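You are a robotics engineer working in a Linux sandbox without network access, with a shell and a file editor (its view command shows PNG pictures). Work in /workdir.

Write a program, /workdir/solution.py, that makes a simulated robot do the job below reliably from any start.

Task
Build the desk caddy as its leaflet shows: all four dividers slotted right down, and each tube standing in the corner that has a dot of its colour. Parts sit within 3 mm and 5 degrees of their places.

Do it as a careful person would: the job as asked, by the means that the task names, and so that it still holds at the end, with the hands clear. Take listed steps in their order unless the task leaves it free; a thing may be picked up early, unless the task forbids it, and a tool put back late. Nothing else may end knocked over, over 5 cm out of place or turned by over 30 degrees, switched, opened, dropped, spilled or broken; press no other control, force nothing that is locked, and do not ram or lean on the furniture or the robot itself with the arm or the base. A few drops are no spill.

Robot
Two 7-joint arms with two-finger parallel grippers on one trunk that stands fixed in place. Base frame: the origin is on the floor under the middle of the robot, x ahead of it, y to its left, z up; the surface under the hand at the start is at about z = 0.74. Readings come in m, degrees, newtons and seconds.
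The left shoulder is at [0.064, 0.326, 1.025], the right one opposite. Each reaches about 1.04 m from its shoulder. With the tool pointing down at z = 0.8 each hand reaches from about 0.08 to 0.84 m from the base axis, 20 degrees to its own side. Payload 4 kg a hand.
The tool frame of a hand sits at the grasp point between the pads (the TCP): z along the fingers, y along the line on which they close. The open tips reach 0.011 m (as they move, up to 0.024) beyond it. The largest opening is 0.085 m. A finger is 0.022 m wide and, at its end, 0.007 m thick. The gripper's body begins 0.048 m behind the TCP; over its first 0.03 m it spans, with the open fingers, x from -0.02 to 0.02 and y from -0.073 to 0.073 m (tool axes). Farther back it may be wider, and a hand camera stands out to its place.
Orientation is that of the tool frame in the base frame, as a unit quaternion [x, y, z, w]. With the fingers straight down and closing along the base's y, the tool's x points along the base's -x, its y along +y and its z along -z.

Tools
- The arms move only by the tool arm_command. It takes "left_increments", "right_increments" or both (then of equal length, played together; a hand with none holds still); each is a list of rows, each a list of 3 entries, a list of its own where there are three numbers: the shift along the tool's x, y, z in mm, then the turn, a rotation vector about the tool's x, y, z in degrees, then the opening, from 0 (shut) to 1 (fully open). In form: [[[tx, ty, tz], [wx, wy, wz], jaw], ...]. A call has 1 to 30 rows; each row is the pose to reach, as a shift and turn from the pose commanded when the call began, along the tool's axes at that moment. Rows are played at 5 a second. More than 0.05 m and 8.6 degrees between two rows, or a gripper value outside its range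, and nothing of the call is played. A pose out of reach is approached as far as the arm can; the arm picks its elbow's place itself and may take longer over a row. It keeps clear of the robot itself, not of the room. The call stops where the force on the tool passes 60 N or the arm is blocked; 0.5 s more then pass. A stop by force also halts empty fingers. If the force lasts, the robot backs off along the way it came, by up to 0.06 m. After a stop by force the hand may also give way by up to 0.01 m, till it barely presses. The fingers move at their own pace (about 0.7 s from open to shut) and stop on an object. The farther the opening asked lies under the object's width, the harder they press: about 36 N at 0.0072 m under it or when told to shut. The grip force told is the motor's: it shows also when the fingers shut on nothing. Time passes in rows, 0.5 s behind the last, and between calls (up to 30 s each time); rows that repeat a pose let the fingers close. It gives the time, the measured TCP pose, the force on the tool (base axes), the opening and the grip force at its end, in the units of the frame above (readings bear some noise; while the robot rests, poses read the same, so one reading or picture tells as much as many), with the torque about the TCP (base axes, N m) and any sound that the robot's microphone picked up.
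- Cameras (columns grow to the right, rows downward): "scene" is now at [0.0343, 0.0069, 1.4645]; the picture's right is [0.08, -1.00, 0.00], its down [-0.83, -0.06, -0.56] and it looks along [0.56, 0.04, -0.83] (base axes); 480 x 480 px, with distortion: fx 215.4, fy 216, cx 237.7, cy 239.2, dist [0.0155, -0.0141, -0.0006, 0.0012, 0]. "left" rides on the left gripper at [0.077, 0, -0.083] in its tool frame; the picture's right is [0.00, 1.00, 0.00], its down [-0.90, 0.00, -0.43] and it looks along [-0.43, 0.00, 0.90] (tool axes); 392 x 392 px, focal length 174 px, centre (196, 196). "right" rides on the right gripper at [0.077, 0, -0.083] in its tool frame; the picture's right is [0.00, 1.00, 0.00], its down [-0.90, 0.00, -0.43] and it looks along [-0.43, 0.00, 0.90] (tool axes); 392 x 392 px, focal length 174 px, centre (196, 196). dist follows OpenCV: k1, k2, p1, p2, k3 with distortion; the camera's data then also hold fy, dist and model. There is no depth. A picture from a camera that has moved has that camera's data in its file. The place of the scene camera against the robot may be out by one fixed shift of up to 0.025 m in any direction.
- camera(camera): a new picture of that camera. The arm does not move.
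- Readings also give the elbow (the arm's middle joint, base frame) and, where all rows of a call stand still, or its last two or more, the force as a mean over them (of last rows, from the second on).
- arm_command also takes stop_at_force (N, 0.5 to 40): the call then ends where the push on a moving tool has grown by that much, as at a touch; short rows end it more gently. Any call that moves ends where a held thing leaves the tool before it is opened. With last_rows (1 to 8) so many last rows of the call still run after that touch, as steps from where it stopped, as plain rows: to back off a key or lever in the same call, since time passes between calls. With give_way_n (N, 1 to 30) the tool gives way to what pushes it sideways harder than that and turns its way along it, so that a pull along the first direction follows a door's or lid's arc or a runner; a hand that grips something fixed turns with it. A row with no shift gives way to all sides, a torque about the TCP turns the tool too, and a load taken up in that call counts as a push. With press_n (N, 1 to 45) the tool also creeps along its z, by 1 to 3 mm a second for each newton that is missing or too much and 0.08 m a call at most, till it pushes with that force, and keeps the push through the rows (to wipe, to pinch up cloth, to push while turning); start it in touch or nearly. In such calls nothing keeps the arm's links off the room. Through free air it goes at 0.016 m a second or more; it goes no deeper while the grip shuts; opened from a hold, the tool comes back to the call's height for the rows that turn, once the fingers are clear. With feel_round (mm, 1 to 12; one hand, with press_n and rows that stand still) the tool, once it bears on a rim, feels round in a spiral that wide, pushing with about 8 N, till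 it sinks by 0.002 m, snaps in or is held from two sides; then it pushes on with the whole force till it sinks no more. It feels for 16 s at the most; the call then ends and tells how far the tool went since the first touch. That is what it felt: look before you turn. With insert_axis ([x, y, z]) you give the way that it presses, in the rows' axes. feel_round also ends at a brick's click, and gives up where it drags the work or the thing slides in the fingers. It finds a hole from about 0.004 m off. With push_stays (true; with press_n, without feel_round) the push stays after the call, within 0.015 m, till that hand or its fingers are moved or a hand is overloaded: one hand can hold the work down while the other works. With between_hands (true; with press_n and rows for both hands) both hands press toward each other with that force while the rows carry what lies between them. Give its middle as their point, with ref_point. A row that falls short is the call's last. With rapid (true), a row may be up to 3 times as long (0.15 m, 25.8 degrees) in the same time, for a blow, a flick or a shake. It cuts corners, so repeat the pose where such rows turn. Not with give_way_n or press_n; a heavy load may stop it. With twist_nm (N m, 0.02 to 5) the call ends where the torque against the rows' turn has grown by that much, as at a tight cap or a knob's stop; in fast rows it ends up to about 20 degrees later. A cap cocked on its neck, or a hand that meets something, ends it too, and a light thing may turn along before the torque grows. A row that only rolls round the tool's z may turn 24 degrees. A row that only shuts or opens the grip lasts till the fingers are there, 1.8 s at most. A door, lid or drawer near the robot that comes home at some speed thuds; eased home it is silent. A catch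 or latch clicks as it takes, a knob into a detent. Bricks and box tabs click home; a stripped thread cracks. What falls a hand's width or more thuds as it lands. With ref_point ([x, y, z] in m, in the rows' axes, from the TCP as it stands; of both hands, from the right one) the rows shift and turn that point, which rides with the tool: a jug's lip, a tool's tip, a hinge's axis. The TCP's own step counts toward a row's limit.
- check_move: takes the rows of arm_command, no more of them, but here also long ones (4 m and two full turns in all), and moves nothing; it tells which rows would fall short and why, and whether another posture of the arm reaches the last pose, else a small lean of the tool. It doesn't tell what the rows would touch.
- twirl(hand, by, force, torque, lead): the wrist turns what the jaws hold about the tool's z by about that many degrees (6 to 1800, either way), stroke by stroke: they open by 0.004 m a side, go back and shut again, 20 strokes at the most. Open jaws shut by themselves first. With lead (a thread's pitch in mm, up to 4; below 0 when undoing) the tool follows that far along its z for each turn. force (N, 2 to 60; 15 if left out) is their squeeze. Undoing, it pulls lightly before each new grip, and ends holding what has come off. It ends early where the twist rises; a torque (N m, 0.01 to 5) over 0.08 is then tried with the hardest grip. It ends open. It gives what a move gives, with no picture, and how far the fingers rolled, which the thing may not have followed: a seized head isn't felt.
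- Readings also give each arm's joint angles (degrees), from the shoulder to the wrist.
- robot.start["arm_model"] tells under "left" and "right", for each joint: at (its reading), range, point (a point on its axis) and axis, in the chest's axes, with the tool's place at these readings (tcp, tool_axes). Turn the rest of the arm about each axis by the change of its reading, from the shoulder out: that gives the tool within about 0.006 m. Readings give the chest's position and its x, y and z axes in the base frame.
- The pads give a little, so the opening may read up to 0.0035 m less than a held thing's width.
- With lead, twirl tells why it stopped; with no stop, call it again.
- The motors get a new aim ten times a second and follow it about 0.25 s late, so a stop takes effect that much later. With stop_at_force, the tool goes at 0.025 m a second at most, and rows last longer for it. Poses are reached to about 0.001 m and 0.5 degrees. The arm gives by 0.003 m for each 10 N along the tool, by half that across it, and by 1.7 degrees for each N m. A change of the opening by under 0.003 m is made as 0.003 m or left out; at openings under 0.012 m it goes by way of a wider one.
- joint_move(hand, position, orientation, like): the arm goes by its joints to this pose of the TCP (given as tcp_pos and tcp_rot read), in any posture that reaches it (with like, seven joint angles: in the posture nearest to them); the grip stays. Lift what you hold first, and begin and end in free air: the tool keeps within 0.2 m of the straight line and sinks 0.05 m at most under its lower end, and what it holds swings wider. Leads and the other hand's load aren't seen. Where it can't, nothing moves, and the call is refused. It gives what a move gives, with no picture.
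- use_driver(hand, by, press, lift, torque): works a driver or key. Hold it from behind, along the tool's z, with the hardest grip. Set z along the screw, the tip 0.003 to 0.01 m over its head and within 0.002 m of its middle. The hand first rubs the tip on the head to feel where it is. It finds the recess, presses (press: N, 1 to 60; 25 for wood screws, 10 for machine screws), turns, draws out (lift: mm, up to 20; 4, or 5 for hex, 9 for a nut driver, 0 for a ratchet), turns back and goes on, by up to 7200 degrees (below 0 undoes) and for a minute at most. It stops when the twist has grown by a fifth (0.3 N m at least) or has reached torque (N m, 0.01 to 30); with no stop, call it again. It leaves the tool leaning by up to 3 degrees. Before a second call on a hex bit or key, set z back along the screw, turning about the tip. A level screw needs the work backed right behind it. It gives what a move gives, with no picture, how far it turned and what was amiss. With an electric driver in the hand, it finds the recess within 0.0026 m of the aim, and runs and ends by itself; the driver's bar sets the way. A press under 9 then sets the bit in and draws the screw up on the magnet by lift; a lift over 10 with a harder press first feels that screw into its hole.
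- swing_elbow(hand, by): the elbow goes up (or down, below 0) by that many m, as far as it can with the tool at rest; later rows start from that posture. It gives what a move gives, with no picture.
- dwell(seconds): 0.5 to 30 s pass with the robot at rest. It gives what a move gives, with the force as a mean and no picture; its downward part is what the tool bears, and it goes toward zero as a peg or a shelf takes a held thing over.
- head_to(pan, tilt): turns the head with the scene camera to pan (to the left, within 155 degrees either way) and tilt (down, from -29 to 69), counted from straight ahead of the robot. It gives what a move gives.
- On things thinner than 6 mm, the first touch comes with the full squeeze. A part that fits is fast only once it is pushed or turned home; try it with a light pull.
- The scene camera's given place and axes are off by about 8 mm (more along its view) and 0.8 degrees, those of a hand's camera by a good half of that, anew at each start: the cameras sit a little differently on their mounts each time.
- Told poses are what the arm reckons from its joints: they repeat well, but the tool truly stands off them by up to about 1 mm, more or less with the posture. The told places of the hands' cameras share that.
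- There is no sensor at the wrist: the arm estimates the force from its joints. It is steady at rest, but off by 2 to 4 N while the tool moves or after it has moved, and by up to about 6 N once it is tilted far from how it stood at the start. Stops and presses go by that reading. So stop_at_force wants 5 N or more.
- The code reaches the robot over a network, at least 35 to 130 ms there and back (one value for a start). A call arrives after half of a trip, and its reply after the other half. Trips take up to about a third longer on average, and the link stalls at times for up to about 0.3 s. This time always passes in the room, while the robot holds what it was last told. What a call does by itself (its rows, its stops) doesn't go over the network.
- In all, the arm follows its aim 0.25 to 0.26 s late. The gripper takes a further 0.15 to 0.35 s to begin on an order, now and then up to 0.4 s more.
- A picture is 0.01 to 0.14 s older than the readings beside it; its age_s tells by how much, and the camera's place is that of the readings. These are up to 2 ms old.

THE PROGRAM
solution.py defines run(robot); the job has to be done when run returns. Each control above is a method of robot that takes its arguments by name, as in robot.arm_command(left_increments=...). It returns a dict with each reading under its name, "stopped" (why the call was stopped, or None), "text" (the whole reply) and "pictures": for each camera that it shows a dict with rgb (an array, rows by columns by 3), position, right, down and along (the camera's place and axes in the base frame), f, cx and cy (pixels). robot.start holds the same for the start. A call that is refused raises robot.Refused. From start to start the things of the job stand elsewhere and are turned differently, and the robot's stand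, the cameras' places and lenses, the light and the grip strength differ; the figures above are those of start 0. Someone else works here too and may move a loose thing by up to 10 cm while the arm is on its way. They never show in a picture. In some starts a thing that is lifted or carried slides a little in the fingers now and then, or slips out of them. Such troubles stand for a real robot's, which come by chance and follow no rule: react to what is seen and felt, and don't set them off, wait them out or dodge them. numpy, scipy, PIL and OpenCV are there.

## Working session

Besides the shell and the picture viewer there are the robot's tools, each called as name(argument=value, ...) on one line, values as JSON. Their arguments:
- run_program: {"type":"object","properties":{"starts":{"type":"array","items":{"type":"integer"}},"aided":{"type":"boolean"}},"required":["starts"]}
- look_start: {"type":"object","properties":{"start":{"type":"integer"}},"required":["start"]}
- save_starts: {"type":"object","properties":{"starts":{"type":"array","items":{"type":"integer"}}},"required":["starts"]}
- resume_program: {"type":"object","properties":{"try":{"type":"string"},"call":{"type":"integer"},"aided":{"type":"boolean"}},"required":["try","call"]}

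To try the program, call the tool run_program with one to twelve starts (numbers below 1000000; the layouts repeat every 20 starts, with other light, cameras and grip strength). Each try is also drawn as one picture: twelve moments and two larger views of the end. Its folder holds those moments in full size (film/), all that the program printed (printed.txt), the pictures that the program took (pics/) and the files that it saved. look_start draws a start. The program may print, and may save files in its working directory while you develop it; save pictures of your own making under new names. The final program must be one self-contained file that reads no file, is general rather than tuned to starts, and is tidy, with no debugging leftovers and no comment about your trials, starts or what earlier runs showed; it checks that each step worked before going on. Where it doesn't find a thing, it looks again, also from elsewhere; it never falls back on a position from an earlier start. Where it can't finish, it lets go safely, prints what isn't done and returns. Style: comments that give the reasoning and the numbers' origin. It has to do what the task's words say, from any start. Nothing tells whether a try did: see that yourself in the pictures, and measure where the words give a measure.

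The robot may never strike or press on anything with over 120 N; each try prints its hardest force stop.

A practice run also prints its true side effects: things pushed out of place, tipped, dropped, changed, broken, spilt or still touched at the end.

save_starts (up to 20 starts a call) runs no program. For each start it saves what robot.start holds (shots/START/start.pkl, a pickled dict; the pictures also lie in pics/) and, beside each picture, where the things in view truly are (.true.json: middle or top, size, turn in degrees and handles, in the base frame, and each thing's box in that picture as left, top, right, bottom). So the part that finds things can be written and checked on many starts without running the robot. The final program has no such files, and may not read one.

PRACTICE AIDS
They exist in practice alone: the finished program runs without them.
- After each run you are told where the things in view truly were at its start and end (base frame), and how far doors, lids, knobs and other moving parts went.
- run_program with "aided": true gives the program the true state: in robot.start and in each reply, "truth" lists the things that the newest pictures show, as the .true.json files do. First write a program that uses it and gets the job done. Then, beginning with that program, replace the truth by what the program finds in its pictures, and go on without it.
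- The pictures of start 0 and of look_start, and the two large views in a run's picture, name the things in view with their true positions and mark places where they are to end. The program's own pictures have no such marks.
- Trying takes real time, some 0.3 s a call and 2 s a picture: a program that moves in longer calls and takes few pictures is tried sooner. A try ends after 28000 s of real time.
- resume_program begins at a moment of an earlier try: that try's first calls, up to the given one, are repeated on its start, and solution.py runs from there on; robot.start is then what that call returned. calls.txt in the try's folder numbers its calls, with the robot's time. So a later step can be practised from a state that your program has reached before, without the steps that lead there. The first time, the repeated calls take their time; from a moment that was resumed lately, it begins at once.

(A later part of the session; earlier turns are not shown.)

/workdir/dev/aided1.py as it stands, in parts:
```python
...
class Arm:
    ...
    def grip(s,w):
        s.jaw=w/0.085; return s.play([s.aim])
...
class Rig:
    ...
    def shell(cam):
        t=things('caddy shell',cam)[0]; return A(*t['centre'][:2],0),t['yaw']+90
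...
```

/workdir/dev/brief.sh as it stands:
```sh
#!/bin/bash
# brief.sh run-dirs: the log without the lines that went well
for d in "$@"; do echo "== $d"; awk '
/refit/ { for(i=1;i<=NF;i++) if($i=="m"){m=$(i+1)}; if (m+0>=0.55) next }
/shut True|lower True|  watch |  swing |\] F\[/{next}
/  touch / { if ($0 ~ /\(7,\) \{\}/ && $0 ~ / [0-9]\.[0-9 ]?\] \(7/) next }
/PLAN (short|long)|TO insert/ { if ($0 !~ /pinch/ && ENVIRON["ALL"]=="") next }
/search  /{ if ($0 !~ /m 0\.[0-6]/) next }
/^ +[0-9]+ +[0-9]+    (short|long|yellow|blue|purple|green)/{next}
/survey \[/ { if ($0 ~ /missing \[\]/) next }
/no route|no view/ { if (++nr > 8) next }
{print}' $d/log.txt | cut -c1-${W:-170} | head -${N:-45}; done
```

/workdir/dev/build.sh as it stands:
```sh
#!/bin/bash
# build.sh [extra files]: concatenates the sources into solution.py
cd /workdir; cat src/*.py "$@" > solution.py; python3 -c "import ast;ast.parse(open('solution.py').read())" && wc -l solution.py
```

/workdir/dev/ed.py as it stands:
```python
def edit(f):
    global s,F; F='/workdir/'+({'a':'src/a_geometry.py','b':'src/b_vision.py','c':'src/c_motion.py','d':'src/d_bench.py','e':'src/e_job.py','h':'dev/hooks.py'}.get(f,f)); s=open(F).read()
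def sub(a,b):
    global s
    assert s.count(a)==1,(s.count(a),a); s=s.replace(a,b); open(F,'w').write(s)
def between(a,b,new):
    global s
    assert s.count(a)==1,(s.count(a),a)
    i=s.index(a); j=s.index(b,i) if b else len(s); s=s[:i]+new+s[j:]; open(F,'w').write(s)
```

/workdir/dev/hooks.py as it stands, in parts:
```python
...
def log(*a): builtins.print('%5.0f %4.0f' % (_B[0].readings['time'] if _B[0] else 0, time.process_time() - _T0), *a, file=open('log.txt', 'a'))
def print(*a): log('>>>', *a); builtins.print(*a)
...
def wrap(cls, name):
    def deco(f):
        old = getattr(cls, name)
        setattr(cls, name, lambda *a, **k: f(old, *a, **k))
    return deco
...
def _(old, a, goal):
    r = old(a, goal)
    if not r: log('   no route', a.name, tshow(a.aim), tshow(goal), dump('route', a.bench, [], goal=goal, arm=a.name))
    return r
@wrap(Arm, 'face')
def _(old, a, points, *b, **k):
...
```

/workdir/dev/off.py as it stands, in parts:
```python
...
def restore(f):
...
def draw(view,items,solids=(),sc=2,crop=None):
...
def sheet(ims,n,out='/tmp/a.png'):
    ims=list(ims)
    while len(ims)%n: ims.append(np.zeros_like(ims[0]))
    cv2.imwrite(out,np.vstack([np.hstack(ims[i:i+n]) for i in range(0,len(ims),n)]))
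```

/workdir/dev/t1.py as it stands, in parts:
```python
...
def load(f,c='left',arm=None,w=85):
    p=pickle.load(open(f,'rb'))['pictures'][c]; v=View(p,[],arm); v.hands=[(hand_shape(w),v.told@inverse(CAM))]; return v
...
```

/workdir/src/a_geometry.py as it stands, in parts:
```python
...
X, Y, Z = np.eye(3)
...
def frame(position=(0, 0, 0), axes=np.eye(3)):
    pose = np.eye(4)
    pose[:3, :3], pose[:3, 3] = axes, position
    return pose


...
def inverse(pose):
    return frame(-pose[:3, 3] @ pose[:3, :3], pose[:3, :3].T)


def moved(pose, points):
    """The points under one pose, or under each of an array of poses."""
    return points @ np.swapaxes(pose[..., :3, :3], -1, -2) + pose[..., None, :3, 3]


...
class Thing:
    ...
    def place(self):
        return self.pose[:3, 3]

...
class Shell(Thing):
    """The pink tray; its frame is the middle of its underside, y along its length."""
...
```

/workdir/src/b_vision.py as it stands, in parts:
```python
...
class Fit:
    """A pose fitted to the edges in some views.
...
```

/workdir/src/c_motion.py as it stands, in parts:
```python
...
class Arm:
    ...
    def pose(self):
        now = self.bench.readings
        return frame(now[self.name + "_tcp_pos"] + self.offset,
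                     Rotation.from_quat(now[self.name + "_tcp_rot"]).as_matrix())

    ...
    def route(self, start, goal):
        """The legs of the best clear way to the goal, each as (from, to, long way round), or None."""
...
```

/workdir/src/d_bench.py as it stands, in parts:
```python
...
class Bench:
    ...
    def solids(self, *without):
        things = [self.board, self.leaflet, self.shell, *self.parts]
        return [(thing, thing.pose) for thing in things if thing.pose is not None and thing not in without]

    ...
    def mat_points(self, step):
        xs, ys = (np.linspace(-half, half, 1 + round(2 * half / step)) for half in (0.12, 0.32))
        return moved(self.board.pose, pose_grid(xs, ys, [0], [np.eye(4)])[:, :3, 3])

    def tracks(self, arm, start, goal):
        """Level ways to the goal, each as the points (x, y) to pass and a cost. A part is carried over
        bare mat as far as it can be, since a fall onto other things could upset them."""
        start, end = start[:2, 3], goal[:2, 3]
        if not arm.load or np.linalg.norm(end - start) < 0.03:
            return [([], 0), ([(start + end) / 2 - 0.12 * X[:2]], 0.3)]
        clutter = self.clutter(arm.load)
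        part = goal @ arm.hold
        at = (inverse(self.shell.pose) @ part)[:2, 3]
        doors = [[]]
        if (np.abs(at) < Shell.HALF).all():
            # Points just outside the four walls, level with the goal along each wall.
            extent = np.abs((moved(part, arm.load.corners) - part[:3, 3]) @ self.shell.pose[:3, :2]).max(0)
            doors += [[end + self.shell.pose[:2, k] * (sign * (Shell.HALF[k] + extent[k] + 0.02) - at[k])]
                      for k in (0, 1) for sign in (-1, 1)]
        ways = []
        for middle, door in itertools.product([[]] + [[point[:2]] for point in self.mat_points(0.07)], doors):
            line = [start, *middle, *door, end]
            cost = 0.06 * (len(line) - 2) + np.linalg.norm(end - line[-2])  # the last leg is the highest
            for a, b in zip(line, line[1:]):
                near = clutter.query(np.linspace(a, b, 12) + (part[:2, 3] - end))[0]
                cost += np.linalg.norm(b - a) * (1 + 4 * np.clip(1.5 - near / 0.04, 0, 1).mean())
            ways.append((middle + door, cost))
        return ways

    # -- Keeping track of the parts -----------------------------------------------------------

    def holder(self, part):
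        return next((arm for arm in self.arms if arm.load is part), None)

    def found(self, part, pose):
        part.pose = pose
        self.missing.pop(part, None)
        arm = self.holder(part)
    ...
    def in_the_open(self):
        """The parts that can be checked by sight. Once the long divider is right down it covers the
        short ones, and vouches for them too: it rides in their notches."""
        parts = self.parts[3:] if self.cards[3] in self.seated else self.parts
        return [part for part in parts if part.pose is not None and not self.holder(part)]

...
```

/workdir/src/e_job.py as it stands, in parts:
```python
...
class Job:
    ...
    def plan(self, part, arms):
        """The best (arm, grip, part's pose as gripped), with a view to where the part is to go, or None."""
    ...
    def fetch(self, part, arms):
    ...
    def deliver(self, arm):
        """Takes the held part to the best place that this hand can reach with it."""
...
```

```bash
cd /workdir; cat > /tmp/e.py <<'E'
exec(open('/workdir/dev/ed.py').read())
edit('d')
between("    def tracks(self, arm, start, goal):","    # -- Keeping track of the parts",'''    def tracks(self, arm, start, goal):
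        """Level ways to the goal, each as the points (x, y) to pass and a cost. A part is carried over
        bare mat as far as it can be: a fall onto other things could upset them, and a short divider
        that fell flat into the shell would be hard to get out."""
        start, end = start[:2, 3], goal[:2, 3]
        if not arm.load or np.linalg.norm(end - start) < 0.03:
            return [([], 0), ([(start + end) / 2 - 0.12 * X[:2]], 0.3)]
        clutter, part = self.clutter(arm.load), goal @ arm.hold
        middle, axes = self.shell.place[:2], self.shell.pose[:2, :2]
        at = (part[:2, 3] - middle) @ axes
        doors = [([], 0)]
        if (np.abs(at) < Shell.HALF).all():
            # It comes in square over a wall, from just outside; a short divider, in line with its slot.
            extent = np.abs((moved(part, arm.load.corners) - part[:3, 3])[:, :2] @ axes).max(0)
            doors = [([end + axes[:, k] * (sign * (Shell.HALF[k] + extent[k] + 0.02) - at[k])],
                      k * (arm.load in self.cards[:3])) for k in (0, 1) for sign in (-1, 1)] + [([], 1)]
        tracks = []
        for via, (door, cost) in itertools.product([[]] + [[point[:2]] for point in self.mat_points(0.07)], doors):
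            line = [start, *via, *door, end]
            cost += 0.06 * len(via) + np.linalg.norm(end - line[-2])     # the last leg is the highest
            for a, b in zip(line, line[1:]):
                points = np.linspace(a, b, 16) + (part[:2, 3] - end)
                over_things = np.clip(1.5 - clutter.query(points)[0] / 0.04, 0, 1)
                over_shell = (np.abs((points - middle) @ axes) < Shell.HALF + 0.01).all(1)
                cost += np.linalg.norm(b - a) * np.mean(1 + 4 * over_things + 10 * over_shell)
            tracks.append((via + door, cost))
        return tracks

''')
edit('h')
sub("""    r = old(a, goal)
    if not r: log('   no route'""","""    r = old(a, goal)
    if not r: log('   no route'""")
sub("@wrap(Arm, 'face')","""@wrap(Arm, 'route')
def _(old, a, start, goal):
    r = old(a, start, goal)
    if r and a.load: log('    way', *[(l[1][:3, 3] * 1000).round().astype(int) for l in r])
    return r
@wrap(Arm, 'face')""")
E
python /tmp/e.py; sed -i 's/shut True|lower True|/shut True|lower True|  way |/' dev/brief.sh; dev/build.sh dev/hooks.py; cat > /tmp/v.py <<'E'
exec(open('/workdir/dev/off.py').read())
for f in sorted(glob.glob('runs/026_start2[25]/d*fetch.pkl')):
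    b,V,d=restore(f); part=b.named[d['part']]
    j=Job.__new__(Job); j.bench=b; j.shunned=[]
    t=time.time(); plan=j.plan(part,[V[0].arm]); arm,grip,pose=plan
    arm.load,arm.grip,arm.hold=part,grip,inverse(grip.centred)
    arm.aim=frame(0.03*Z)@pose@grip.centred
    class Stop(Exception): pass
    def go(goal):
        r=arm.route(arm.aim,goal); print(part.name,(arm.aim[:3,3]*1000).round(),r and [(l[1][:3,3]*1000).round().astype(int).tolist() for l in r],'%.1f'%(time.time()-t)); raise Stop
    arm.go=go
    try: j.deliver(arm)
    except Stop: pass
E
python /tmp/v.py
```

```text
2243 solution.py
short divider 1 [442. 403. 824.] [[442, 403, 854], [435, 94, 854], [435, 94, 860], [552, 94, 860]] 0.7
short divider 2 [502. 403. 824.] [[502, 403, 854], [392, 178, 854], [435, 143, 854], [435, 143, 860], [552, 143, 860]] 0.9
short divider 2 [560. 194. 846.] [[560, 194, 854], [560, 194, 860], [551, 137, 860]] 0.3
short divider 3 [562. 403. 824.] [[562, 403, 854], [436, 185, 854], [436, 185, 860], [553, 185, 860]] 0.5
long divider [633. 403. 875.] [[633, 403, 905], [626, 138, 905], [626, 138, 931], [553, 137, 931]] 0.5
yellow tube [ 682. -276.  797.] [[682, -276, 903], [552, -35, 903], [579, -9, 903], [579, -9, 917], [578, 59, 917]] 1.5
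blue tube [645. -17. 857.] [[645, -17, 887], [645, 212, 887], [645, 212, 921], [577, 212, 921]] 0.4
purple tube [474. -50. 849.] [[474, -50, 879], [530, -4, 879], [530, -4, 891], [530, 64, 891]] 0.6
green tube [ 498. -275.  799.] [[498, -275, 875], [392, 107, 875], [454, 209, 875], [454, 209, 883], [522, 209, 883]] 2.1
short divider 1 [393. 355. 824.] [[393, 355, 854], [385, 46, 854], [385, 46, 860], [502, 46, 860]] 0.5
short divider 2 [452. 355. 824.] [[452, 355, 854], [342, 130, 854], [385, 95, 854], [385, 95, 860], [502, 95, 860]] 0.4
short divider 3 [512. 355. 824.] [[512, 355, 854], [385, 143, 854], [385, 143, 860], [502, 143, 860]] 0.5
long divider [584. 355. 874.] [[584, 355, 905], [575, 95, 905], [575, 95, 931], [502, 95, 931]] 0.3
yellow tube [ 668. -185.  796.] [[668, -185, 903], [582, -154, 903], [528, -52, 903], [528, -52, 917], [528, 17, 917]] 1.4
blue tube [603. -46. 857.] [[603, -46, 887], [595, 167, 887], [595, 167, 921], [526, 167, 921]] 0.5
purple tube [ 483. -131.  849.] [[483, -131, 879], [478, -47, 879], [478, -47, 891], [478, 22, 891]] 0.6
green tube [ 424. -216.  850.] [[424, -216, 879], [342, 59, 879], [409, 167, 879], [409, 167, 891], [478, 167, 891]] 1.0
```

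```bash
cd /workdir; sed -n 30,95p src/a_geometry.py; sed -n 256,400p src/b_vision.py
```

```text
# ---------------------------------------------------------------------------------------------
# Poses: 4 x 4 matrices that take a thing's own coordinates to the base frame.

def frame(position=(0, 0, 0), axes=np.eye(3)):
    pose = np.eye(4)
    pose[:3, :3], pose[:3, 3] = axes, position
    return pose


def spin(axis, degrees):
    return frame(axes=cv2.Rodrigues(np.radians(degrees) * np.asarray(axis, float))[0])


def inverse(pose):
    return frame(-pose[:3, 3] @ pose[:3, :3], pose[:3, :3].T)


def moved(pose, points):
    """The points under one pose, or under each of an array of poses."""
    return points @ np.swapaxes(pose[..., :3, :3], -1, -2) + pose[..., None, :3, 3]


def nudged(pose, step):
    """The pose shifted by step[:3] and turned by step[3:], both in its own axes."""
    return pose @ frame(step[:3]) @ spin(step[3:], 1)


def rotation_between(a, b):
    """The rotation vector, in a's axes, that turns pose a into pose b."""
    return Rotation.from_matrix(a[:3, :3].T @ b[:3, :3]).as_rotvec(degrees=True)


def step_between(a, b):
    """The step that nudges pose a to pose b."""
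    return np.r_[(inverse(a) @ b)[:3, 3], rotation_between(a, b)]


def within(step, mm, degrees):
    return np.linalg.norm(step[:3]) < mm * MM and np.linalg.norm(step[3:]) < degrees


def unit(vector):
    return vector / np.maximum(np.linalg.norm(vector, axis=-1, keepdims=True), 1e-12)


def dot(a, b):
    return (a * b).sum(-1)


def angle(a, b):
    return np.degrees(np.arccos(np.clip(dot(unit(a), unit(b)), -1, 1)))


def bearing(vector):
    return np.degrees(np.arctan2(vector[..., 1], vector[..., 0]))


def wrapped(degrees):
    return (degrees + 180) % 360 - 180


def tipping(a, b):
    """The shortest turn that takes direction a to direction b."""
    return spin(unit(np.cross(a, b)), angle(a, b))


class ColourSearch(Search):
    """Scores a pose by how well the probes, (points, colour, weight) each, land on their colours."""

    def __init__(self, probes, views, solids):
        super().__init__(views, solids)
        self.probes = probes

    def scores(self, poses):
        total = 0
        for points, colour, weight in self.probes:
            # Half a view of nothing is counted in, so that a pose that is hardly in sight can't win.
            gained, counted = 0, 0.5
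            for view, _, index, visible in self.sights(poses, points):
                gained += (view.likeness(colour)[index] * visible).mean(1)
                counted += visible.mean(1)
            total += weight * gained / counted
        return total / sum(max(weight, 0) for _, _, weight in self.probes)


class LineSearch(Search):
    """Scores a divider's pose by the straight edges that no known thing accounts for.

    Colour alone won't do, as the shell's floor, the racks and the table all look like card.
    """

    def __init__(self, card, views, solids, board, leaflet):
        super().__init__(views, solids)
        self.card, self.board, self.leaflet = card, board, leaflet
        every = len(card.outline) // 24
        self.points, self.along = card.outline[::every], card.along[::every]
        self.lines = [self.new_lines(view, solids) for view in views]
        self.trees = [cKDTree(self.edgels(*self.strung(lines, 1.5)[:2])) for lines in self.lines]

    @staticmethod
    def edgels(pixels, along):
        """Place and direction as one point, in which 6 degrees count as much as a pixel."""
        x, y = np.moveaxis(unit(along), -1, 0)
        return np.concatenate([pixels, 5 * np.stack([x * x - y * y, 2 * x * y], -1)], -1)

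    @staticmethod
    def strung(lines, step):
        """Points about `step` apart on lines (pairs of ends), their direction and their line's number."""
        spans = lines[:, 1] - lines[:, 0]
        counts = np.int32(np.linalg.norm(spans, axis=1) / step) + 1
        owner = np.repeat(np.arange(len(lines)), counts)
        share = (np.arange(len(owner)) - (np.cumsum(counts) - counts)[owner] + 0.5) / counts[owner]
        return lines[owner, 0] + share[:, None] * spans[owner], unit(spans)[owner], owner

    def new_lines(self, view, solids):
        # Card differs from the mat most in blue, and from its own shadow most in red.
        detector = cv2.createLineSegmentDetector()
        found = [detector.detect(np.uint8(view.rgb[..., channel]))[0] for channel in (0, 2)]
        lines = np.concatenate([np.zeros((0, 1, 4))] + [f for f in found if f is not None]).reshape(-1, 2, 2)
        lines = lines[np.linalg.norm(lines[:, 1] - lines[:, 0], axis=1) > 9]
        pixels, along, owner = self.strung(lines, 3)
        aside = 2 * along[:, ::-1] * (1, -1)
        on_card = np.maximum(*(sampled(view.likeness("card"), pixels + s * aside) for s in (-1, 1))) > 0.5
        # The table's grain makes lines too, but changes no colour by more than a sixth.
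        across = np.array([sampled(view.rgb, pixels + s * aside) for s in (-1, -0.5, 0, 0.5, 1)])
        on_card &= np.ptp(across, axis=0).max(1) > across.max((0, 2)) / 6

        known = np.concatenate([moved(pose, thing.ridges) for thing, pose in solids])
        points, direction, _ = self.strung(known, 2 * MM)
        visible = ~view.hides(points, solids)
        a, b = (view.pixels(moved(inverse(view.pose), (points + step * direction)[visible])) for step in (0, MM))
        unexplained = cKDTree(self.edgels(a, b - a)).query(self.edgels(pixels, along))[0] > 2.2
        # The leaflet has dividers drawn on it, and the table's own edges would pass for theirs.
        eye, rays = view.pose[:3, 3], view.rays(pixels)
        blind = first_hits(eye, rays, view.hands[:1] + [(self.leaflet, self.leaflet.pose)]) < np.inf
        ground = eye + rays * (TABLE_Z - eye[2]) / np.minimum(rays[:, 2:], -0.01)
        good = np.bincount(owner, on_card & unexplained & ~blind & self.board.near(ground), len(lines))
        return lines[good > 0.5 * np.bincount(owner, minlength=len(lines))]

    def closeness(self, poses, points, along):
        """How near these points come to new lines of their direction: 0 to 1 for each pose."""
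        gained, counted = 0, 0.7
        for tree, (_, pixels, _, visible), (_, ahead, _, _) in zip(
                self.trees, self.sights(poses, points), self.sights(poses, points + along * MM)):
            distance = tree.query(self.edgels(pixels, ahead - pixels), distance_upper_bound=5)[0]
            gained += (np.clip(1 - distance / 5, 0, 1) * visible).mean(1)
            counted += visible.mean(1)
        return gained / counted

    def scores(self, poses):
        # Seen edge on or from afar, a card is just a line, and any line will do for it. So its face
        # has to look at least as large as it would from 0.3 m and 70 degrees off square.
        eyes = np.array([view.pose[:3, 3] for view in self.views])[:, None] - poses[:, :3, 3]
        size = np.abs(dot(eyes, poses[:, :3, 1])) / np.linalg.norm(eyes, axis=2) ** 3
        return self.closeness(poses, self.points, self.along) * np.minimum(1, size.mean(0) / 3.8)

    def spans(self, count=14):
        """The best-attested new edges in space, as (pose with x along the edge, length)."""
        ends = [np.zeros((0, 2, 3))]
        for (view, lines), (second, others) in itertools.permutations(zip(self.views, self.lines), 2):
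            # A line in one view is cut with the plane that a line in another view spans.
            rays, bounds = (v.rays(ends_of.reshape(-1, 2)).reshape(-1, 2, 3)
                            for v, ends_of in ((view, lines), (second, others)))
            normals = unit(np.cross(bounds[:, 0], bounds[:, 1]))
            eye, base = view.pose[:3, 3], (second.pose - view.pose)[:3, 3]
            reach = (normals @ base)[:, None, None] / (np.einsum("nk,mek->nme", normals, rays) + 1e-9)
            cut = eye + reach[..., None] * rays
            toward, middle = unit(cut.mean(2) - eye - base), unit(bounds.sum(1))
            keep = ((cut[..., 2] > TABLE_Z - 5 * MM) & (cut[..., 2] < TALLEST + 0.1) & (reach > 0)).all(2)
            keep &= np.einsum("nmk,nk->nm", toward, middle) > dot(bounds[:, 0], middle)[:, None]
            ends.append(cut[keep & (np.abs(normals @ unit(base)) > 0.25)[:, None]])
        ends = np.concatenate(ends)
        lengths = np.linalg.norm(ends[:, 1] - ends[:, 0], axis=1)
        fitting = (lengths > 18 * MM) & (lengths < self.card.length + 8 * MM)
        ends, lengths = ends[fitting], lengths[fitting]
        if not len(ends):
            return []
        # A stretch of the x axis from -1 to 1 stands for each edge; the matrix scales it to size.
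        stretches = np.tile(np.eye(4), (len(ends), 1, 1))
        stretches[:, :3, 0], stretches[:, :3, 3] = (ends[:, 1] - ends[:, 0]) / 2, ends.mean(1)
        merits = self.closeness(stretches, np.linspace(-X, X, 7), 30 * X) ** 3 * np.sqrt(lengths)
        spans = []
        while len(spans) < count and merits.max() > 0:
            k = np.argmax(merits)
            pose = frame(ends[k].mean(0)) @ tipping(X, ends[k, 1] - ends[k, 0])
            spans.append((pose, lengths[k]))
            local = np.abs(moved(inverse(pose), ends))
            merits[(local[..., 1:] < 4 * MM).all((1, 2)) & (local[..., 0].min(1) < lengths[k])] = 0
        return spans

    def guesses(self):
        """Each straight side of the card laid on each such edge, slid along it and turned about it."""
        turns = np.array([spin(Z, half) @ spin(X, degrees) for half in (0, 180)
                          for degrees in range(0, 360, 8 if self.card.long else 12)])
        poses = []
        for (span, length), (a, b) in itertools.product(self.spans(), self.card.sides):
            play = (np.linalg.norm(b - a) - length) / 2
            if play > -6 * MM:
                to_side = inverse(frame((a + b) / 2) @ tipping(X, b - a))
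                poses += [span @ frame(slide * X) @ turns @ to_side
                          for slide in np.linspace(-play, play, 2 + int(abs(play) / (4 * MM)))]
        poses = np.concatenate(poses + [np.zeros((0, 4, 4))])
        return poses[moved(poses, self.card.corners)[..., 2].min(1) > TABLE_Z - 10 * MM]
```

run_program(starts=[35,22,21,23,28,30,31,37], aided=true)

```text
start 35: the program ran to its end; ended at 722 s after 484 calls; force stops 0; side effects: none; picture: runs/027_start35/film.png
truly, at the start (base frame, m): short divider middle [0.562, 0.354, 0.769], turned -90.0 degrees; short divider middle [0.502, 0.354, 0.769], turned -90.0 degrees; short divider middle [0.442, 0.354, 0.769], turned -90.0 degrees; long handle divider middle [0.635, 0.354, 0.805], turned -90.0 degrees; blue paper tube middle [0.652, 0.016, 0.804], turned 60.0 degrees; yellow paper tube middle [0.764, -0.19, 0.761], turned 87.0 degrees; green paper tube middle [0.513, -0.174, 0.789], turned 113.0 degrees; purple paper tube middle [0.472, -0.077, 0.789], turned 15.0 degrees; caddy shell middle [0.552, 0.094, 0.772], turned -90.0 degrees; desk caddy project board middle [0.512, 0.094, 0.752], turned -90.0 degrees; desk caddy leaflet middle [0.844, 0.066, 0.873], turned -86.0 degrees
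truly, at the end (base frame, m): short divider middle [0.552, 0.143, 0.773], turned 180.0 degrees; short divider middle [0.552, 0.094, 0.773], turned 180.0 degrees; short divider middle [0.552, 0.046, 0.773], turned 180.0 degrees; long handle divider middle [0.552, 0.095, 0.809], turned -90.0 degrees; blue paper tube middle [0.577, 0.167, 0.808], turned 21.0 degrees; yellow paper tube middle [0.576, 0.022, 0.808], turned 68.0 degrees; green paper tube middle [0.527, 0.166, 0.793], turned 83.0 degrees; purple paper tube middle [0.527, 0.022, 0.793], turned 0.0 degrees; cardboard base middle [0.609, 0.58, 0.745], turned 99.0 degrees
The caddy is built.

start 22: the program ran to its end; ended at 1019 s after 620 calls; force stops 0; side effects: none; picture: runs/027_start22/film.png
truly, at the start (base frame, m): short divider middle [0.562, 0.404, 0.769], turned -90.0 degrees; short divider middle [0.502, 0.404, 0.769], turned -90.0 degrees; short divider middle [0.442, 0.404, 0.769], turned -90.0 degrees; long handle divider middle [0.635, 0.404, 0.805], turned -90.0 degrees; blue paper tube middle [0.647, -0.017, 0.804], turned -123.0 degrees; yellow paper tube middle [0.696, -0.312, 0.76], turned 19.0 degrees; green paper tube middle [0.499, -0.301, 0.76], turned 0.0 degrees; purple paper tube middle [0.474, -0.049, 0.789], turned 110.0 degrees; caddy shell middle [0.552, 0.144, 0.772], turned -90.0 degrees; desk caddy project board middle [0.512, 0.144, 0.752], turned -90.0 degrees; desk caddy leaflet middle [0.812, 0.083, 0.873], turned -93.0 degrees
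truly, at the end (base frame, m): short divider middle [0.552, 0.193, 0.773], turned 0.0 degrees; short divider middle [0.552, 0.144, 0.773], turned -180.0 degrees; short divider middle [0.552, 0.096, 0.773], turned 180.0 degrees; long handle divider middle [0.551, 0.144, 0.809], turned -90.0 degrees; blue paper tube middle [0.575, 0.217, 0.808], turned -50.0 degrees; yellow paper tube middle [0.575, 0.072, 0.808], turned 76.0 degrees; green paper tube middle [0.528, 0.217, 0.793], turned -163.0 degrees; purple paper tube middle [0.527, 0.073, 0.793], turned 102.0 degrees; cardboard base middle [0.781, 0.599, 0.745], turned 89.0 degrees
Setback: the short divider 1 slipped from the left hand
Setback: the left hand was held up: stopped in row 1 (left hand): the held thing left the tool; the commanded pose is now the measured one
Setback: the short divider 2 slipped from the left hand
Setback: the left hand was held up: stopped in row 1 (left hand): the held thing left the tool; the commanded pose is now the measured one
Setback: the short divider 3 slipped from the left hand
Setback: the purple tube isn't where it was
The caddy is built.

start 21: the program ran to its end; ended at 618 s after 426 calls; force stops 0; side effects: none; picture: runs/027_start21/film.png
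truly, at the start (base frame, m): short divider middle [0.512, 0.354, 0.769], turned -90.0 degrees; short divider middle [0.452, 0.354, 0.769], turned -90.0 degrees; short divider middle [0.392, 0.354, 0.769], turned -90.0 degrees; long handle divider middle [0.585, 0.354, 0.805], turned -90.0 degrees; blue paper tube middle [0.601, -0.08, 0.804], turned 70.0 degrees; yellow paper tube middle [0.548, -0.184, 0.804], turned -79.0 degrees; green paper tube middle [0.494, -0.256, 0.789], turned -127.0 degrees; purple paper tube middle [0.446, -0.054, 0.789], turned 4.0 degrees; caddy shell middle [0.502, 0.094, 0.772], turned -90.0 degrees; desk caddy project board middle [0.462, 0.094, 0.752], turned -90.0 degrees; desk caddy leaflet middle [0.761, 0.134, 0.873], turned -86.0 degrees; cardboard base middle [0.524, 0.578, 0.745], turned 95.0 degrees
truly, at the end (base frame, m): short divider middle [0.502, 0.145, 0.773], turned -180.0 degrees; short divider middle [0.502, 0.097, 0.773], turned -180.0 degrees; short divider middle [0.502, 0.049, 0.773], turned -180.0 degrees; long handle divider middle [0.502, 0.097, 0.809], turned -90.0 degrees; blue paper tube middle [0.525, 0.17, 0.808], turned 98.0 degrees; yellow paper tube middle [0.527, 0.024, 0.808], turned -15.0 degrees; green paper tube middle [0.477, 0.168, 0.793], turned -158.0 degrees; purple paper tube middle [0.478, 0.024, 0.793], turned -22.0 degrees; cardboard base middle [0.524, 0.578, 0.745], turned 95.0 degrees
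The caddy is built.

start 23: the program ran to its end; ended at 1088 s after 642 calls; force stops 0; side effects: none; picture: runs/027_start23/film.png
truly, at the start (base frame, m): short divider middle [0.462, 0.404, 0.769], turned -90.0 degrees; short divider middle [0.402, 0.404, 0.769], turned -90.0 degrees; short divider middle [0.342, 0.404, 0.769], turned -90.0 degrees; long handle divider middle [0.535, 0.404, 0.805], turned -90.0 degrees; blue paper tube middle [0.508, -0.033, 0.804], turned 50.0 degrees; yellow paper tube middle [0.548, -0.204, 0.804], turned -51.0 degrees; green paper tube middle [0.36, -0.216, 0.789], turned -121.0 degrees; purple paper tube middle [0.374, -0.067, 0.789], turned -46.0 degrees; caddy shell middle [0.452, 0.144, 0.772], turned -90.0 degrees; desk caddy project board middle [0.412, 0.144, 0.752], turned -90.0 degrees; desk caddy leaflet middle [0.735, 0.193, 0.873], turned -85.0 degrees
truly, at the end (base frame, m): short divider middle [0.452, 0.192, 0.773], turned -180.0 degrees; short divider middle [0.452, 0.143, 0.773], turned -179.0 degrees; short divider middle [0.453, 0.095, 0.773], turned -179.0 degrees; long handle divider middle [0.452, 0.143, 0.809], turned -89.0 degrees; blue paper tube middle [0.475, 0.216, 0.808], turned 174.0 degrees; yellow paper tube middle [0.477, 0.071, 0.808], turned 19.0 degrees; green paper tube middle [0.428, 0.215, 0.793], turned -150.0 degrees; purple paper tube middle [0.428, 0.07, 0.793], turned -71.0 degrees; cardboard base middle [0.702, 0.621, 0.745], turned 102.0 degrees
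Setback: the short divider 3 slipped from the left hand
Setback: the short divider 3 isn't where it was
Setback: the short divider 3 isn't where it was
Setback: the short divider 3 isn't where it was
Setback: the short divider 3 isn't where it was
Setback: the short divider 3 isn't where it was
Setback: the short divider 3 slipped from the left hand
Setback: the blue tube slipped from the left hand
Setback: the left hand finds no clear way
The caddy is built.

start 28: the program ran to its end; ended at 632 s after 425 calls; force stops 0; side effects: none; picture: runs/027_start28/film.png
truly, at the start (base frame, m): short divider middle [0.562, 0.304, 0.769], turned -90.0 degrees; short divider middle [0.502, 0.304, 0.769], turned -90.0 degrees; short divider middle [0.442, 0.304, 0.769], turned -90.0 degrees; long handle divider middle [0.635, 0.304, 0.805], turned -90.0 degrees; blue paper tube middle [0.622, -0.146, 0.804], turned -90.0 degrees; yellow paper tube middle [0.668, -0.272, 0.804], turned 17.0 degrees; green paper tube middle [0.499, -0.294, 0.789], turned -153.0 degrees; purple paper tube middle [0.478, -0.147, 0.789], turned 16.0 degrees; desk caddy project board middle [0.512, 0.044, 0.752], turned -90.0 degrees; caddy shell middle [0.552, 0.044, 0.772], turned -90.0 degrees
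truly, at the end (base frame, m): short divider middle [0.552, 0.093, 0.773], turned 0.0 degrees; short divider middle [0.552, 0.046, 0.773], turned 0.0 degrees; short divider middle [0.553, -0.003, 0.773], turned 0.0 degrees; long handle divider middle [0.552, 0.045, 0.809], turned -90.0 degrees; blue paper tube middle [0.577, 0.118, 0.808], turned -70.0 degrees; yellow paper tube middle [0.577, -0.027, 0.808], turned 0.0 degrees; green paper tube middle [0.527, 0.118, 0.793], turned -171.0 degrees; purple paper tube middle [0.528, -0.027, 0.793], turned 14.0 degrees; cardboard base middle [0.708, 0.531, 0.745], turned 95.0 degrees
The caddy is built.

start 30: the program ran to its end; ended at 740 s after 486 calls; force stops 0; side effects: none; picture: runs/027_start30/film.png
truly, at the start (base frame, m): short divider middle [0.662, 0.204, 0.769], turned -90.0 degrees; short divider middle [0.602, 0.204, 0.769], turned -90.0 degrees; short divider middle [0.542, 0.204, 0.769], turned -90.0 degrees; long handle divider middle [0.735, 0.204, 0.805], turned -90.0 degrees; blue paper tube middle [0.717, -0.213, 0.804], turned -170.0 degrees; yellow paper tube middle [0.719, -0.42, 0.804], turned 110.0 degrees; green paper tube middle [0.631, -0.323, 0.789], turned 143.0 degrees; purple paper tube middle [0.56, -0.233, 0.789], turned 83.0 degrees; caddy shell middle [0.652, -0.056, 0.772], turned -90.0 degrees; desk caddy project board middle [0.612, -0.056, 0.752], turned -90.0 degrees
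truly, at the end (base frame, m): short divider middle [0.652, -0.007, 0.773], turned 0.0 degrees; short divider middle [0.652, -0.055, 0.773], turned 0.0 degrees; short divider middle [0.652, -0.103, 0.773], turned 0.0 degrees; long handle divider middle [0.652, -0.055, 0.809], turned -90.0 degrees; blue paper tube middle [0.677, 0.018, 0.808], turned -153.0 degrees; yellow paper tube middle [0.676, -0.128, 0.808], turned -167.0 degrees; green paper tube middle [0.628, 0.018, 0.793], turned 131.0 degrees; purple paper tube middle [0.629, -0.126, 0.793], turned 89.0 degrees
Setback: the yellow tube isn't right in its place
The caddy is built.

start 31: the program ran to its end; ended at 767 s after 514 calls; force stops 0; side effects: none; picture: runs/027_start31/film.png
truly, at the start (base frame, m): short divider middle [0.662, 0.404, 0.769], turned -90.0 degrees; short divider middle [0.602, 0.404, 0.769], turned -90.0 degrees; short divider middle [0.542, 0.404, 0.769], turned -90.0 degrees; long handle divider middle [0.735, 0.404, 0.805], turned -90.0 degrees; blue paper tube middle [0.751, -0.063, 0.804], turned -16.0 degrees; yellow paper tube middle [0.739, -0.21, 0.804], turned 32.0 degrees; green paper tube middle [0.615, -0.195, 0.789], turned 30.0 degrees; purple paper tube middle [0.583, -0.038, 0.789], turned -122.0 degrees; desk caddy project board middle [0.612, 0.144, 0.752], turned -90.0 degrees; caddy shell middle [0.652, 0.144, 0.772], turned -90.0 degrees
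truly, at the end (base frame, m): short divider middle [0.652, 0.192, 0.773], turned -180.0 degrees; short divider middle [0.653, 0.144, 0.773], turned 180.0 degrees; short divider middle [0.653, 0.095, 0.773], turned 180.0 degrees; long handle divider middle [0.652, 0.144, 0.809], turned -90.0 degrees; blue paper tube middle [0.677, 0.216, 0.808], turned -81.0 degrees; yellow paper tube middle [0.676, 0.071, 0.808], turned 91.0 degrees; green paper tube middle [0.628, 0.216, 0.793], turned 63.0 degrees; purple paper tube middle [0.629, 0.071, 0.793], turned -149.0 degrees
Setback: the purple tube slipped from the left hand
Setback: the purple tube slipped from the left hand
The caddy is built.

start 37: the program ran to its end; ended at 636 s after 431 calls; force stops 0; side effects: none; picture: runs/027_start37/film.png
truly, at the start (base frame, m): short divider middle [0.612, 0.304, 0.769], turned -90.0 degrees; short divider middle [0.552, 0.304, 0.769], turned -90.0 degrees; short divider middle [0.492, 0.304, 0.769], turned -90.0 degrees; long handle divider middle [0.685, 0.304, 0.805], turned -90.0 degrees; blue paper tube middle [0.673, -0.164, 0.804], turned 105.0 degrees; yellow paper tube middle [0.726, -0.248, 0.804], turned -133.0 degrees; green paper tube middle [0.555, -0.332, 0.789], turned -71.0 degrees; purple paper tube middle [0.515, -0.191, 0.789], turned -134.0 degrees; desk caddy project board middle [0.562, 0.044, 0.752], turned -90.0 degrees; caddy shell middle [0.602, 0.044, 0.772], turned -90.0 degrees
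truly, at the end (base frame, m): short divider middle [0.603, 0.091, 0.773], turned 0.0 degrees; short divider middle [0.603, 0.043, 0.773], turned 0.0 degrees; short divider middle [0.603, -0.005, 0.773], turned 0.0 degrees; long handle divider middle [0.603, 0.043, 0.809], turned -90.0 degrees; blue paper tube middle [0.627, 0.116, 0.808], turned 128.0 degrees; yellow paper tube middle [0.626, -0.03, 0.808], turned -76.0 degrees; green paper tube middle [0.579, 0.116, 0.793], turned -89.0 degrees; purple paper tube middle [0.579, -0.029, 0.793], turned -145.0 degrees; cardboard base middle [0.728, 0.543, 0.745], turned 78.0 degrees
The caddy is built.
```

```bash
cd /workdir; ALL=1 N=60 dev/brief.sh runs/027_start23 | sed -n '6,22p'; grep -A14 "blue tube slipped" runs/027_start23/log.txt | cut -c1-190; echo; grep -B8 -A12 "isn't right" runs/027_start30/log.txt | cut -c1-190
```

```text
  256   21 PLAN short divider 3 left  cost 0.0 [461.7 405.  793.8] h90 tilt(0,0)
  274   21   TO insert [451.8 193.3 797.5] h0 tilt(0,0)
  279   22 >>> Setback: the short divider 3 slipped from the left hand
  279   22    unwind left [  2.  21. -15. 125.   9.  36. -49.]
  308   27     search d14 short divider 3 4 ('m 0.89 n 381', array([396.8, 295.6, 769.4,   0.3,   0.3,  43.1]), 'err [-0.2  0.6  0.4] rel [ 0.  -0.3  0.4] yaw -137.0 tilt
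  318   27 PLAN short divider 3 left  cost 0.2 [400.7 299.  793. ] h43 tilt(-13,15)
  322   28    check lost d16 short divider 3 err [-0.2  0.6  0.4] rel [ 0.  -0.3  0.4] yaw -137.0 tilt 0 (fit 43.1 0.4)
  322   28 >>> Setback: the short divider 3 isn't where it was
  347   33     search d17 short divider 3 4 ('m 0.94 n 381', array([397. , 295.6, 769.2,   0.4,  -0.1,  42.9]), 'err [0.  0.6 0.2] rel [ 0.2 -0.3  0.2] yaw -137.0 tilt 0 
  357   33 PLAN short divider 3 left  cost 0.2 [400.8 299.  792.8] h43 tilt(-13,15)
  362   34    check lost d19 short divider 3 err [-0.   0.6  0.2] rel [ 0.2 -0.3  0.2] yaw -137.0 tilt 0 (fit 42.9 0.4)
  362   34 >>> Setback: the short divider 3 isn't where it was
  388   39     search d20 short divider 3 4 ('m 0.95 n 382', array([ 396.9,  295.9,  768.9,   -0.3,    0.5, -137. ]), 'err [-0.1  0.9 -0.1] rel [ 0.1 -0.  -0.1] yaw -137.
  397   40 PLAN short divider 3 left  cost 0.2 [400.8 299.2 792.6] h43 tilt(-13,15)
  401   40    check lost d22 short divider 3 err [-0.1  0.9 -0. ] rel [ 0.1 -0.  -0. ] yaw -137.0 tilt 0 (fit 43.0 0.5)
  401   40 >>> Setback: the short divider 3 isn't where it was
  428   44     search d23 short divider 3 4 ('m 0.89 n 381', array([396.9, 295.8, 769.3,   0.5,   0. ,  42.9]), 'err [-0.1  0.8  0.3] rel [ 0.  -0.1  0.3] yaw -137.0 tilt
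  788   77 >>> Setback: the blue tube slipped from the left hand
  788   77        [529. -33. 887.] F[0. 0. 0.] q[ 39.  46.   2.  66.  -2.  68. -43.] [ 470. -333. 1021.] F[ 2. -2.  1.] q[12. 15. 17. 94. -5. 72.  5.]
  788   77    unwind left [ 39.  46.   2.  66.  -2.  68. -43.]
  820   79     search d52 blue tube 4 ('m 0.89 n 361', array([521.5, -33.9, 804.1,   0.1,  -0.1, 104.9]), 'err [-0.5  0.1  0.1] rel [-0.3 -1.8  0.1] yaw 96.0 tilt 0 (fit 104.9 0.1)')
  828   80 PLAN blue tube left  cost 0.0 [521.5 -33.9 827.1] h-33 tilt(0,-0)
  841   81     refit fetch d55 blue tube m 0.80 n 80 [ 0.4  0.1  1.  -0.   0.2 -0. ] err [-0.  -0.   1.1] rel [ 0.2 -1.9  1.1] yaw 96.0 tilt 0 (fit -33.4 0.2)
  847   81     shut True 0.0407 12.7 [0.2, 0.2, 0.4]
  848   81   TO insert [476.  217.5 830.5] h45 tilt(0,0)
  848   81     way [522 -34 887] [532 -33 887] [545 218 887] [545 218 927] [476 218 927]
  862   81     watch right [528.9 127.9 918. ] h-60 tilt(26,15) eye [ 106. -184.  131.]
  864   82     refit line_up d56 blue tube m 0.86 n 127 [ 1.7  0.8 -0.7 -0.1 -0.1 -0. ] err [0.1 2.4 0.6] rel [0.3 0.5 0.6] yaw 174.0 tilt 0 (fit 44.9 0.1)
  869   82     refit line_up d57 blue tube m 0.85 n 142 [ 0.  -0.4 -0.1  0.   0.   0. ] err [ 0.3  1.5 -0.3] rel [ 0.5 -0.4 -0.3] yaw 174.0 tilt 0 (fit 44.9 0.1)
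  881   82     touch left [0.1 0.2 6.5] (7,) {} [1.0, 0.5, 0.1]
  881   82     lower True from [ 0.5 -0.2] to [-0.2  0.1  0.5] [1.0, 0.5, 0.1] [-0.07, 0.33, 0.07] q [ 17.  32.   3. 107.  -2.  41. -58.]
  887   82     refit inspect d58 blue tube m 0.77 n 111 [ 0.   0.4 -0.2 -0.1  0.1 -0. ] err [ 0.6  1.9 -0.2] rel [ 0.7  0.  -0.2] yaw 174.0 tilt 0 (fit 44.9 0.1)

  394   28     way [ 716 -419  967] [ 675 -199  967] [ 675 -130  967] [ 675 -130  926]
  409   29     swing left [ 72.  47.  32.  78.   6.  47. -69.] [ 61.  44.  12.  78.  26.  50. -83.] 1.6 s None
  409   29     watch left [534.1 -85.9 894.5] h15 tilt(8,-29) eye [-117.   48.  184.]
  411   31     refit line_up d24 yellow tube m 0.73 n 92 [ 0.7  0.4 -3.2  0.2  0.4 -0. ] err [-0.3 -0.5  0.7] rel [0.4 0.2 0.7] yaw -164.0 tilt 1 (fit 74.9 0.5)
  418   31     refit line_up d25 yellow tube m 0.77 n 105 [ 0.  -0.   0.   0.1  0.   0. ] err [-0.1  0.1  1.3] rel [0.6 0.8 1.3] yaw -163.0 tilt 1 (fit 75.0 0.2)
  426   31     touch right [-2.4 -0.8  7. ] (7,) {} [1.5, 0.9, -0.5]
  426   31     lower True from [0.2 0.3] to [0.9 0.3 1.4] [1.5, 0.9, -0.5] [0.03, 0.37, 0.01] q [  4.  53. -15.  67.  -3.  54.  64.]
  432   31     refit inspect d26 yellow tube m 0.74 n 75 [-0.5  1.   2.  -0.1  0.8 -0. ] err [-1.7 -0.2  2.9] rel [-1.   0.5  2.9] yaw -164.0 tilt 0 (fit 75.0 0.7)
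  432   31 >>> Setback: the yellow tube isn't right in its place
  432   31        [534. -86. 894.] F[-2. -0. -3.] q[ 61.  44.  12.  78.  26.  50. -83.] [ 675. -131.  891.] F[ 1.  1. -1.] q[  4.  49. -15.  64.  -3.  61.  63.]
  441   32 PLAN yellow tube right  cost 0.0 [ 675.4 -127.9  833.9] h-11 tilt(-1,0)
  452   32     refit fetch d28 yellow tube m 0.77 n 74 [ 1.8  1.1 -0.7  0.6 -0.7 -0. ] err [0.4 0.6 2.2] rel [1.1 1.3 2.2] yaw -164.0 tilt 0 (fit -11.4 0.7)
  458   32     shut True 0.0409 17.1 [1.3, 0.0, -0.3]
  460   33   TO insert [ 675.5 -128.3  830.5] h-15 tilt(0,0)
  460   33     way [ 677 -128  927] [ 676 -128  927]
  466   33     watch left [679.9  19.5 894.6] h-60 tilt(-26,-15) eye [ 16. 126. 184.]
  469   33     refit line_up d29 yellow tube m 0.84 n 124 [-1.  -0.8 -1.7  0.6  0.5 -0. ] err [-0.2 -1.   0.5] rel [ 0.5 -0.3  0.5] yaw -167.0 tilt 1 (fit -14.6 0.8)
  474   33     refit line_up d30 yellow tube m 0.82 n 125 [-0.1 -0.2  0.  -0.   0.1 -0. ] err [-0.5 -0.7 -0.1] rel [ 0.2 -0.  -0.1] yaw -167.0 tilt 0 (fit -15.1 0.2)
  484   33     touch right [-0.7 -0.   7.2] (7,) {} [1.3, 0.3, -0.4]
  484   33     lower True from [-0.1  0.3] to [0.7 0.2 1.2] [1.3, 0.3, -0.4] [-0.12, 0.33, -0.11] q [ 20.  57.   4.  53.  -2.  70. -32.]
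  490   33     refit inspect d31 yellow tube m 0.74 n 110 [-1.1 -0.8  0.3  0.4  0.3 -0. ] err [-1.  -0.7  1. ] rel [-0.3 -0.1  1. ] yaw -167.0 tilt 0 (fit -14.6 0.2)
```

```bash
cd /workdir; grep -B3 -A3 "no clear way" runs/027_start23/log.txt | cut -c1-170; cat > /tmp/v.py <<'E'
exec(open('/workdir/dev/off.py').read())
ims=[]
for f in ['d16','d19','d22']:
    b,V,d=restore(glob.glob('runs/027_start23/'+f+'*')[0]); p=b.cards[2]
    fit=Fit(p,p.pose,V,b.solids(p),p.unsure,(3,2,1.5)); print(fit.merit,fit.seen)
    for v in V: ims.append(draw(v,[(p,fit.pose)],b.solids(p),sc=4,crop=(p.place,400)))
sheet(ims,3)
# all check views: merits of parts, with whether truly there
rows=[]
for f in sorted(glob.glob('runs/02[567]_*/d*check.pkl')):
    b,V,d=restore(f)
    if not V: continue
    T=[t for v in V for t in v.truth]
    for p in b.in_the_open():
        fit=Fit(p,p.pose,V,b.solids(p),p.unsure,(3,2,1.5))
        if fit.seen>30 and fit.merit<0.5:
            key=p.name.split()[0]; e=min([np.linalg.norm(t['centre']-p.place) for t in T if t['name'].startswith(key)],default=9)
            print(f[5:24],p.name,len(V),'%.2f'%fit.merit,fit.seen,'err %.0f'%(e*1000), p in b.seated)
E
python /tmp/v.py
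```

```text
  956   87 PLAN green tube left  cost 0.0 [ 360.3 -215.4  819. ] h-74 tilt(0,-0)
  965   87     swing left [ 43.  35. -30.  67.  16.  72.   5.] [ 48.  34. -19.  67.   9.  71.   9.] 1.3 s None
  969  102    no route left [ 350.2 -176.9 1023. ] h-75 tilt(-10,-2) [ 360.2 -215.4  874. ] h-74 tilt(0,-0) d65
  969  102 >>> Setback: the left hand finds no clear way
  969  102        [ 350. -177. 1023.] F[ 0.  0. -0.] q[ 48.  34. -19.  67.   9.  71.   9.] [ 471. -334. 1019.] F[ 1.  0. -0.] q[ 5. 15.  8. 94. -2. 71.  3.]
  990  103 PLAN green tube right  cost 0.0 [ 360.3 -215.4  819. ] h16 tilt(0,-0)
  999  103     refit fetch d67 green tube m 0.68 n 66 [ 0.2  0.1  1.9 -0.2  0.3 -0. ] err [0.6 0.7 1.9] rel [ 0.8 -1.2  1.9] yaw -121.0 tilt 0 (fit 15.9 0.2)
0.32232984799298026 88
0.3224953737787729 88
0.28697600426648023 88
025_start29/d35_che purple tube 1 0.46 64 err 1 False
025_start35/d53_che purple tube 1 0.44 37 err 1 True
027_start23/d16_che short divider 3 1 0.32 88 err 1 False
027_start23/d19_che short divider 3 1 0.32 88 err 1 False
027_start23/d22_che short divider 3 1 0.29 88 err 1 False
027_start23/d25_che short divider 3 1 0.35 88 err 1 False
027_start23/d28_che short divider 3 1 0.30 88 err 1 False
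027_start23/d31_che short divider 3 1 0.35 88 err 1 False
027_start23/d35_che short divider 3 1 0.44 101 err 1 False
```

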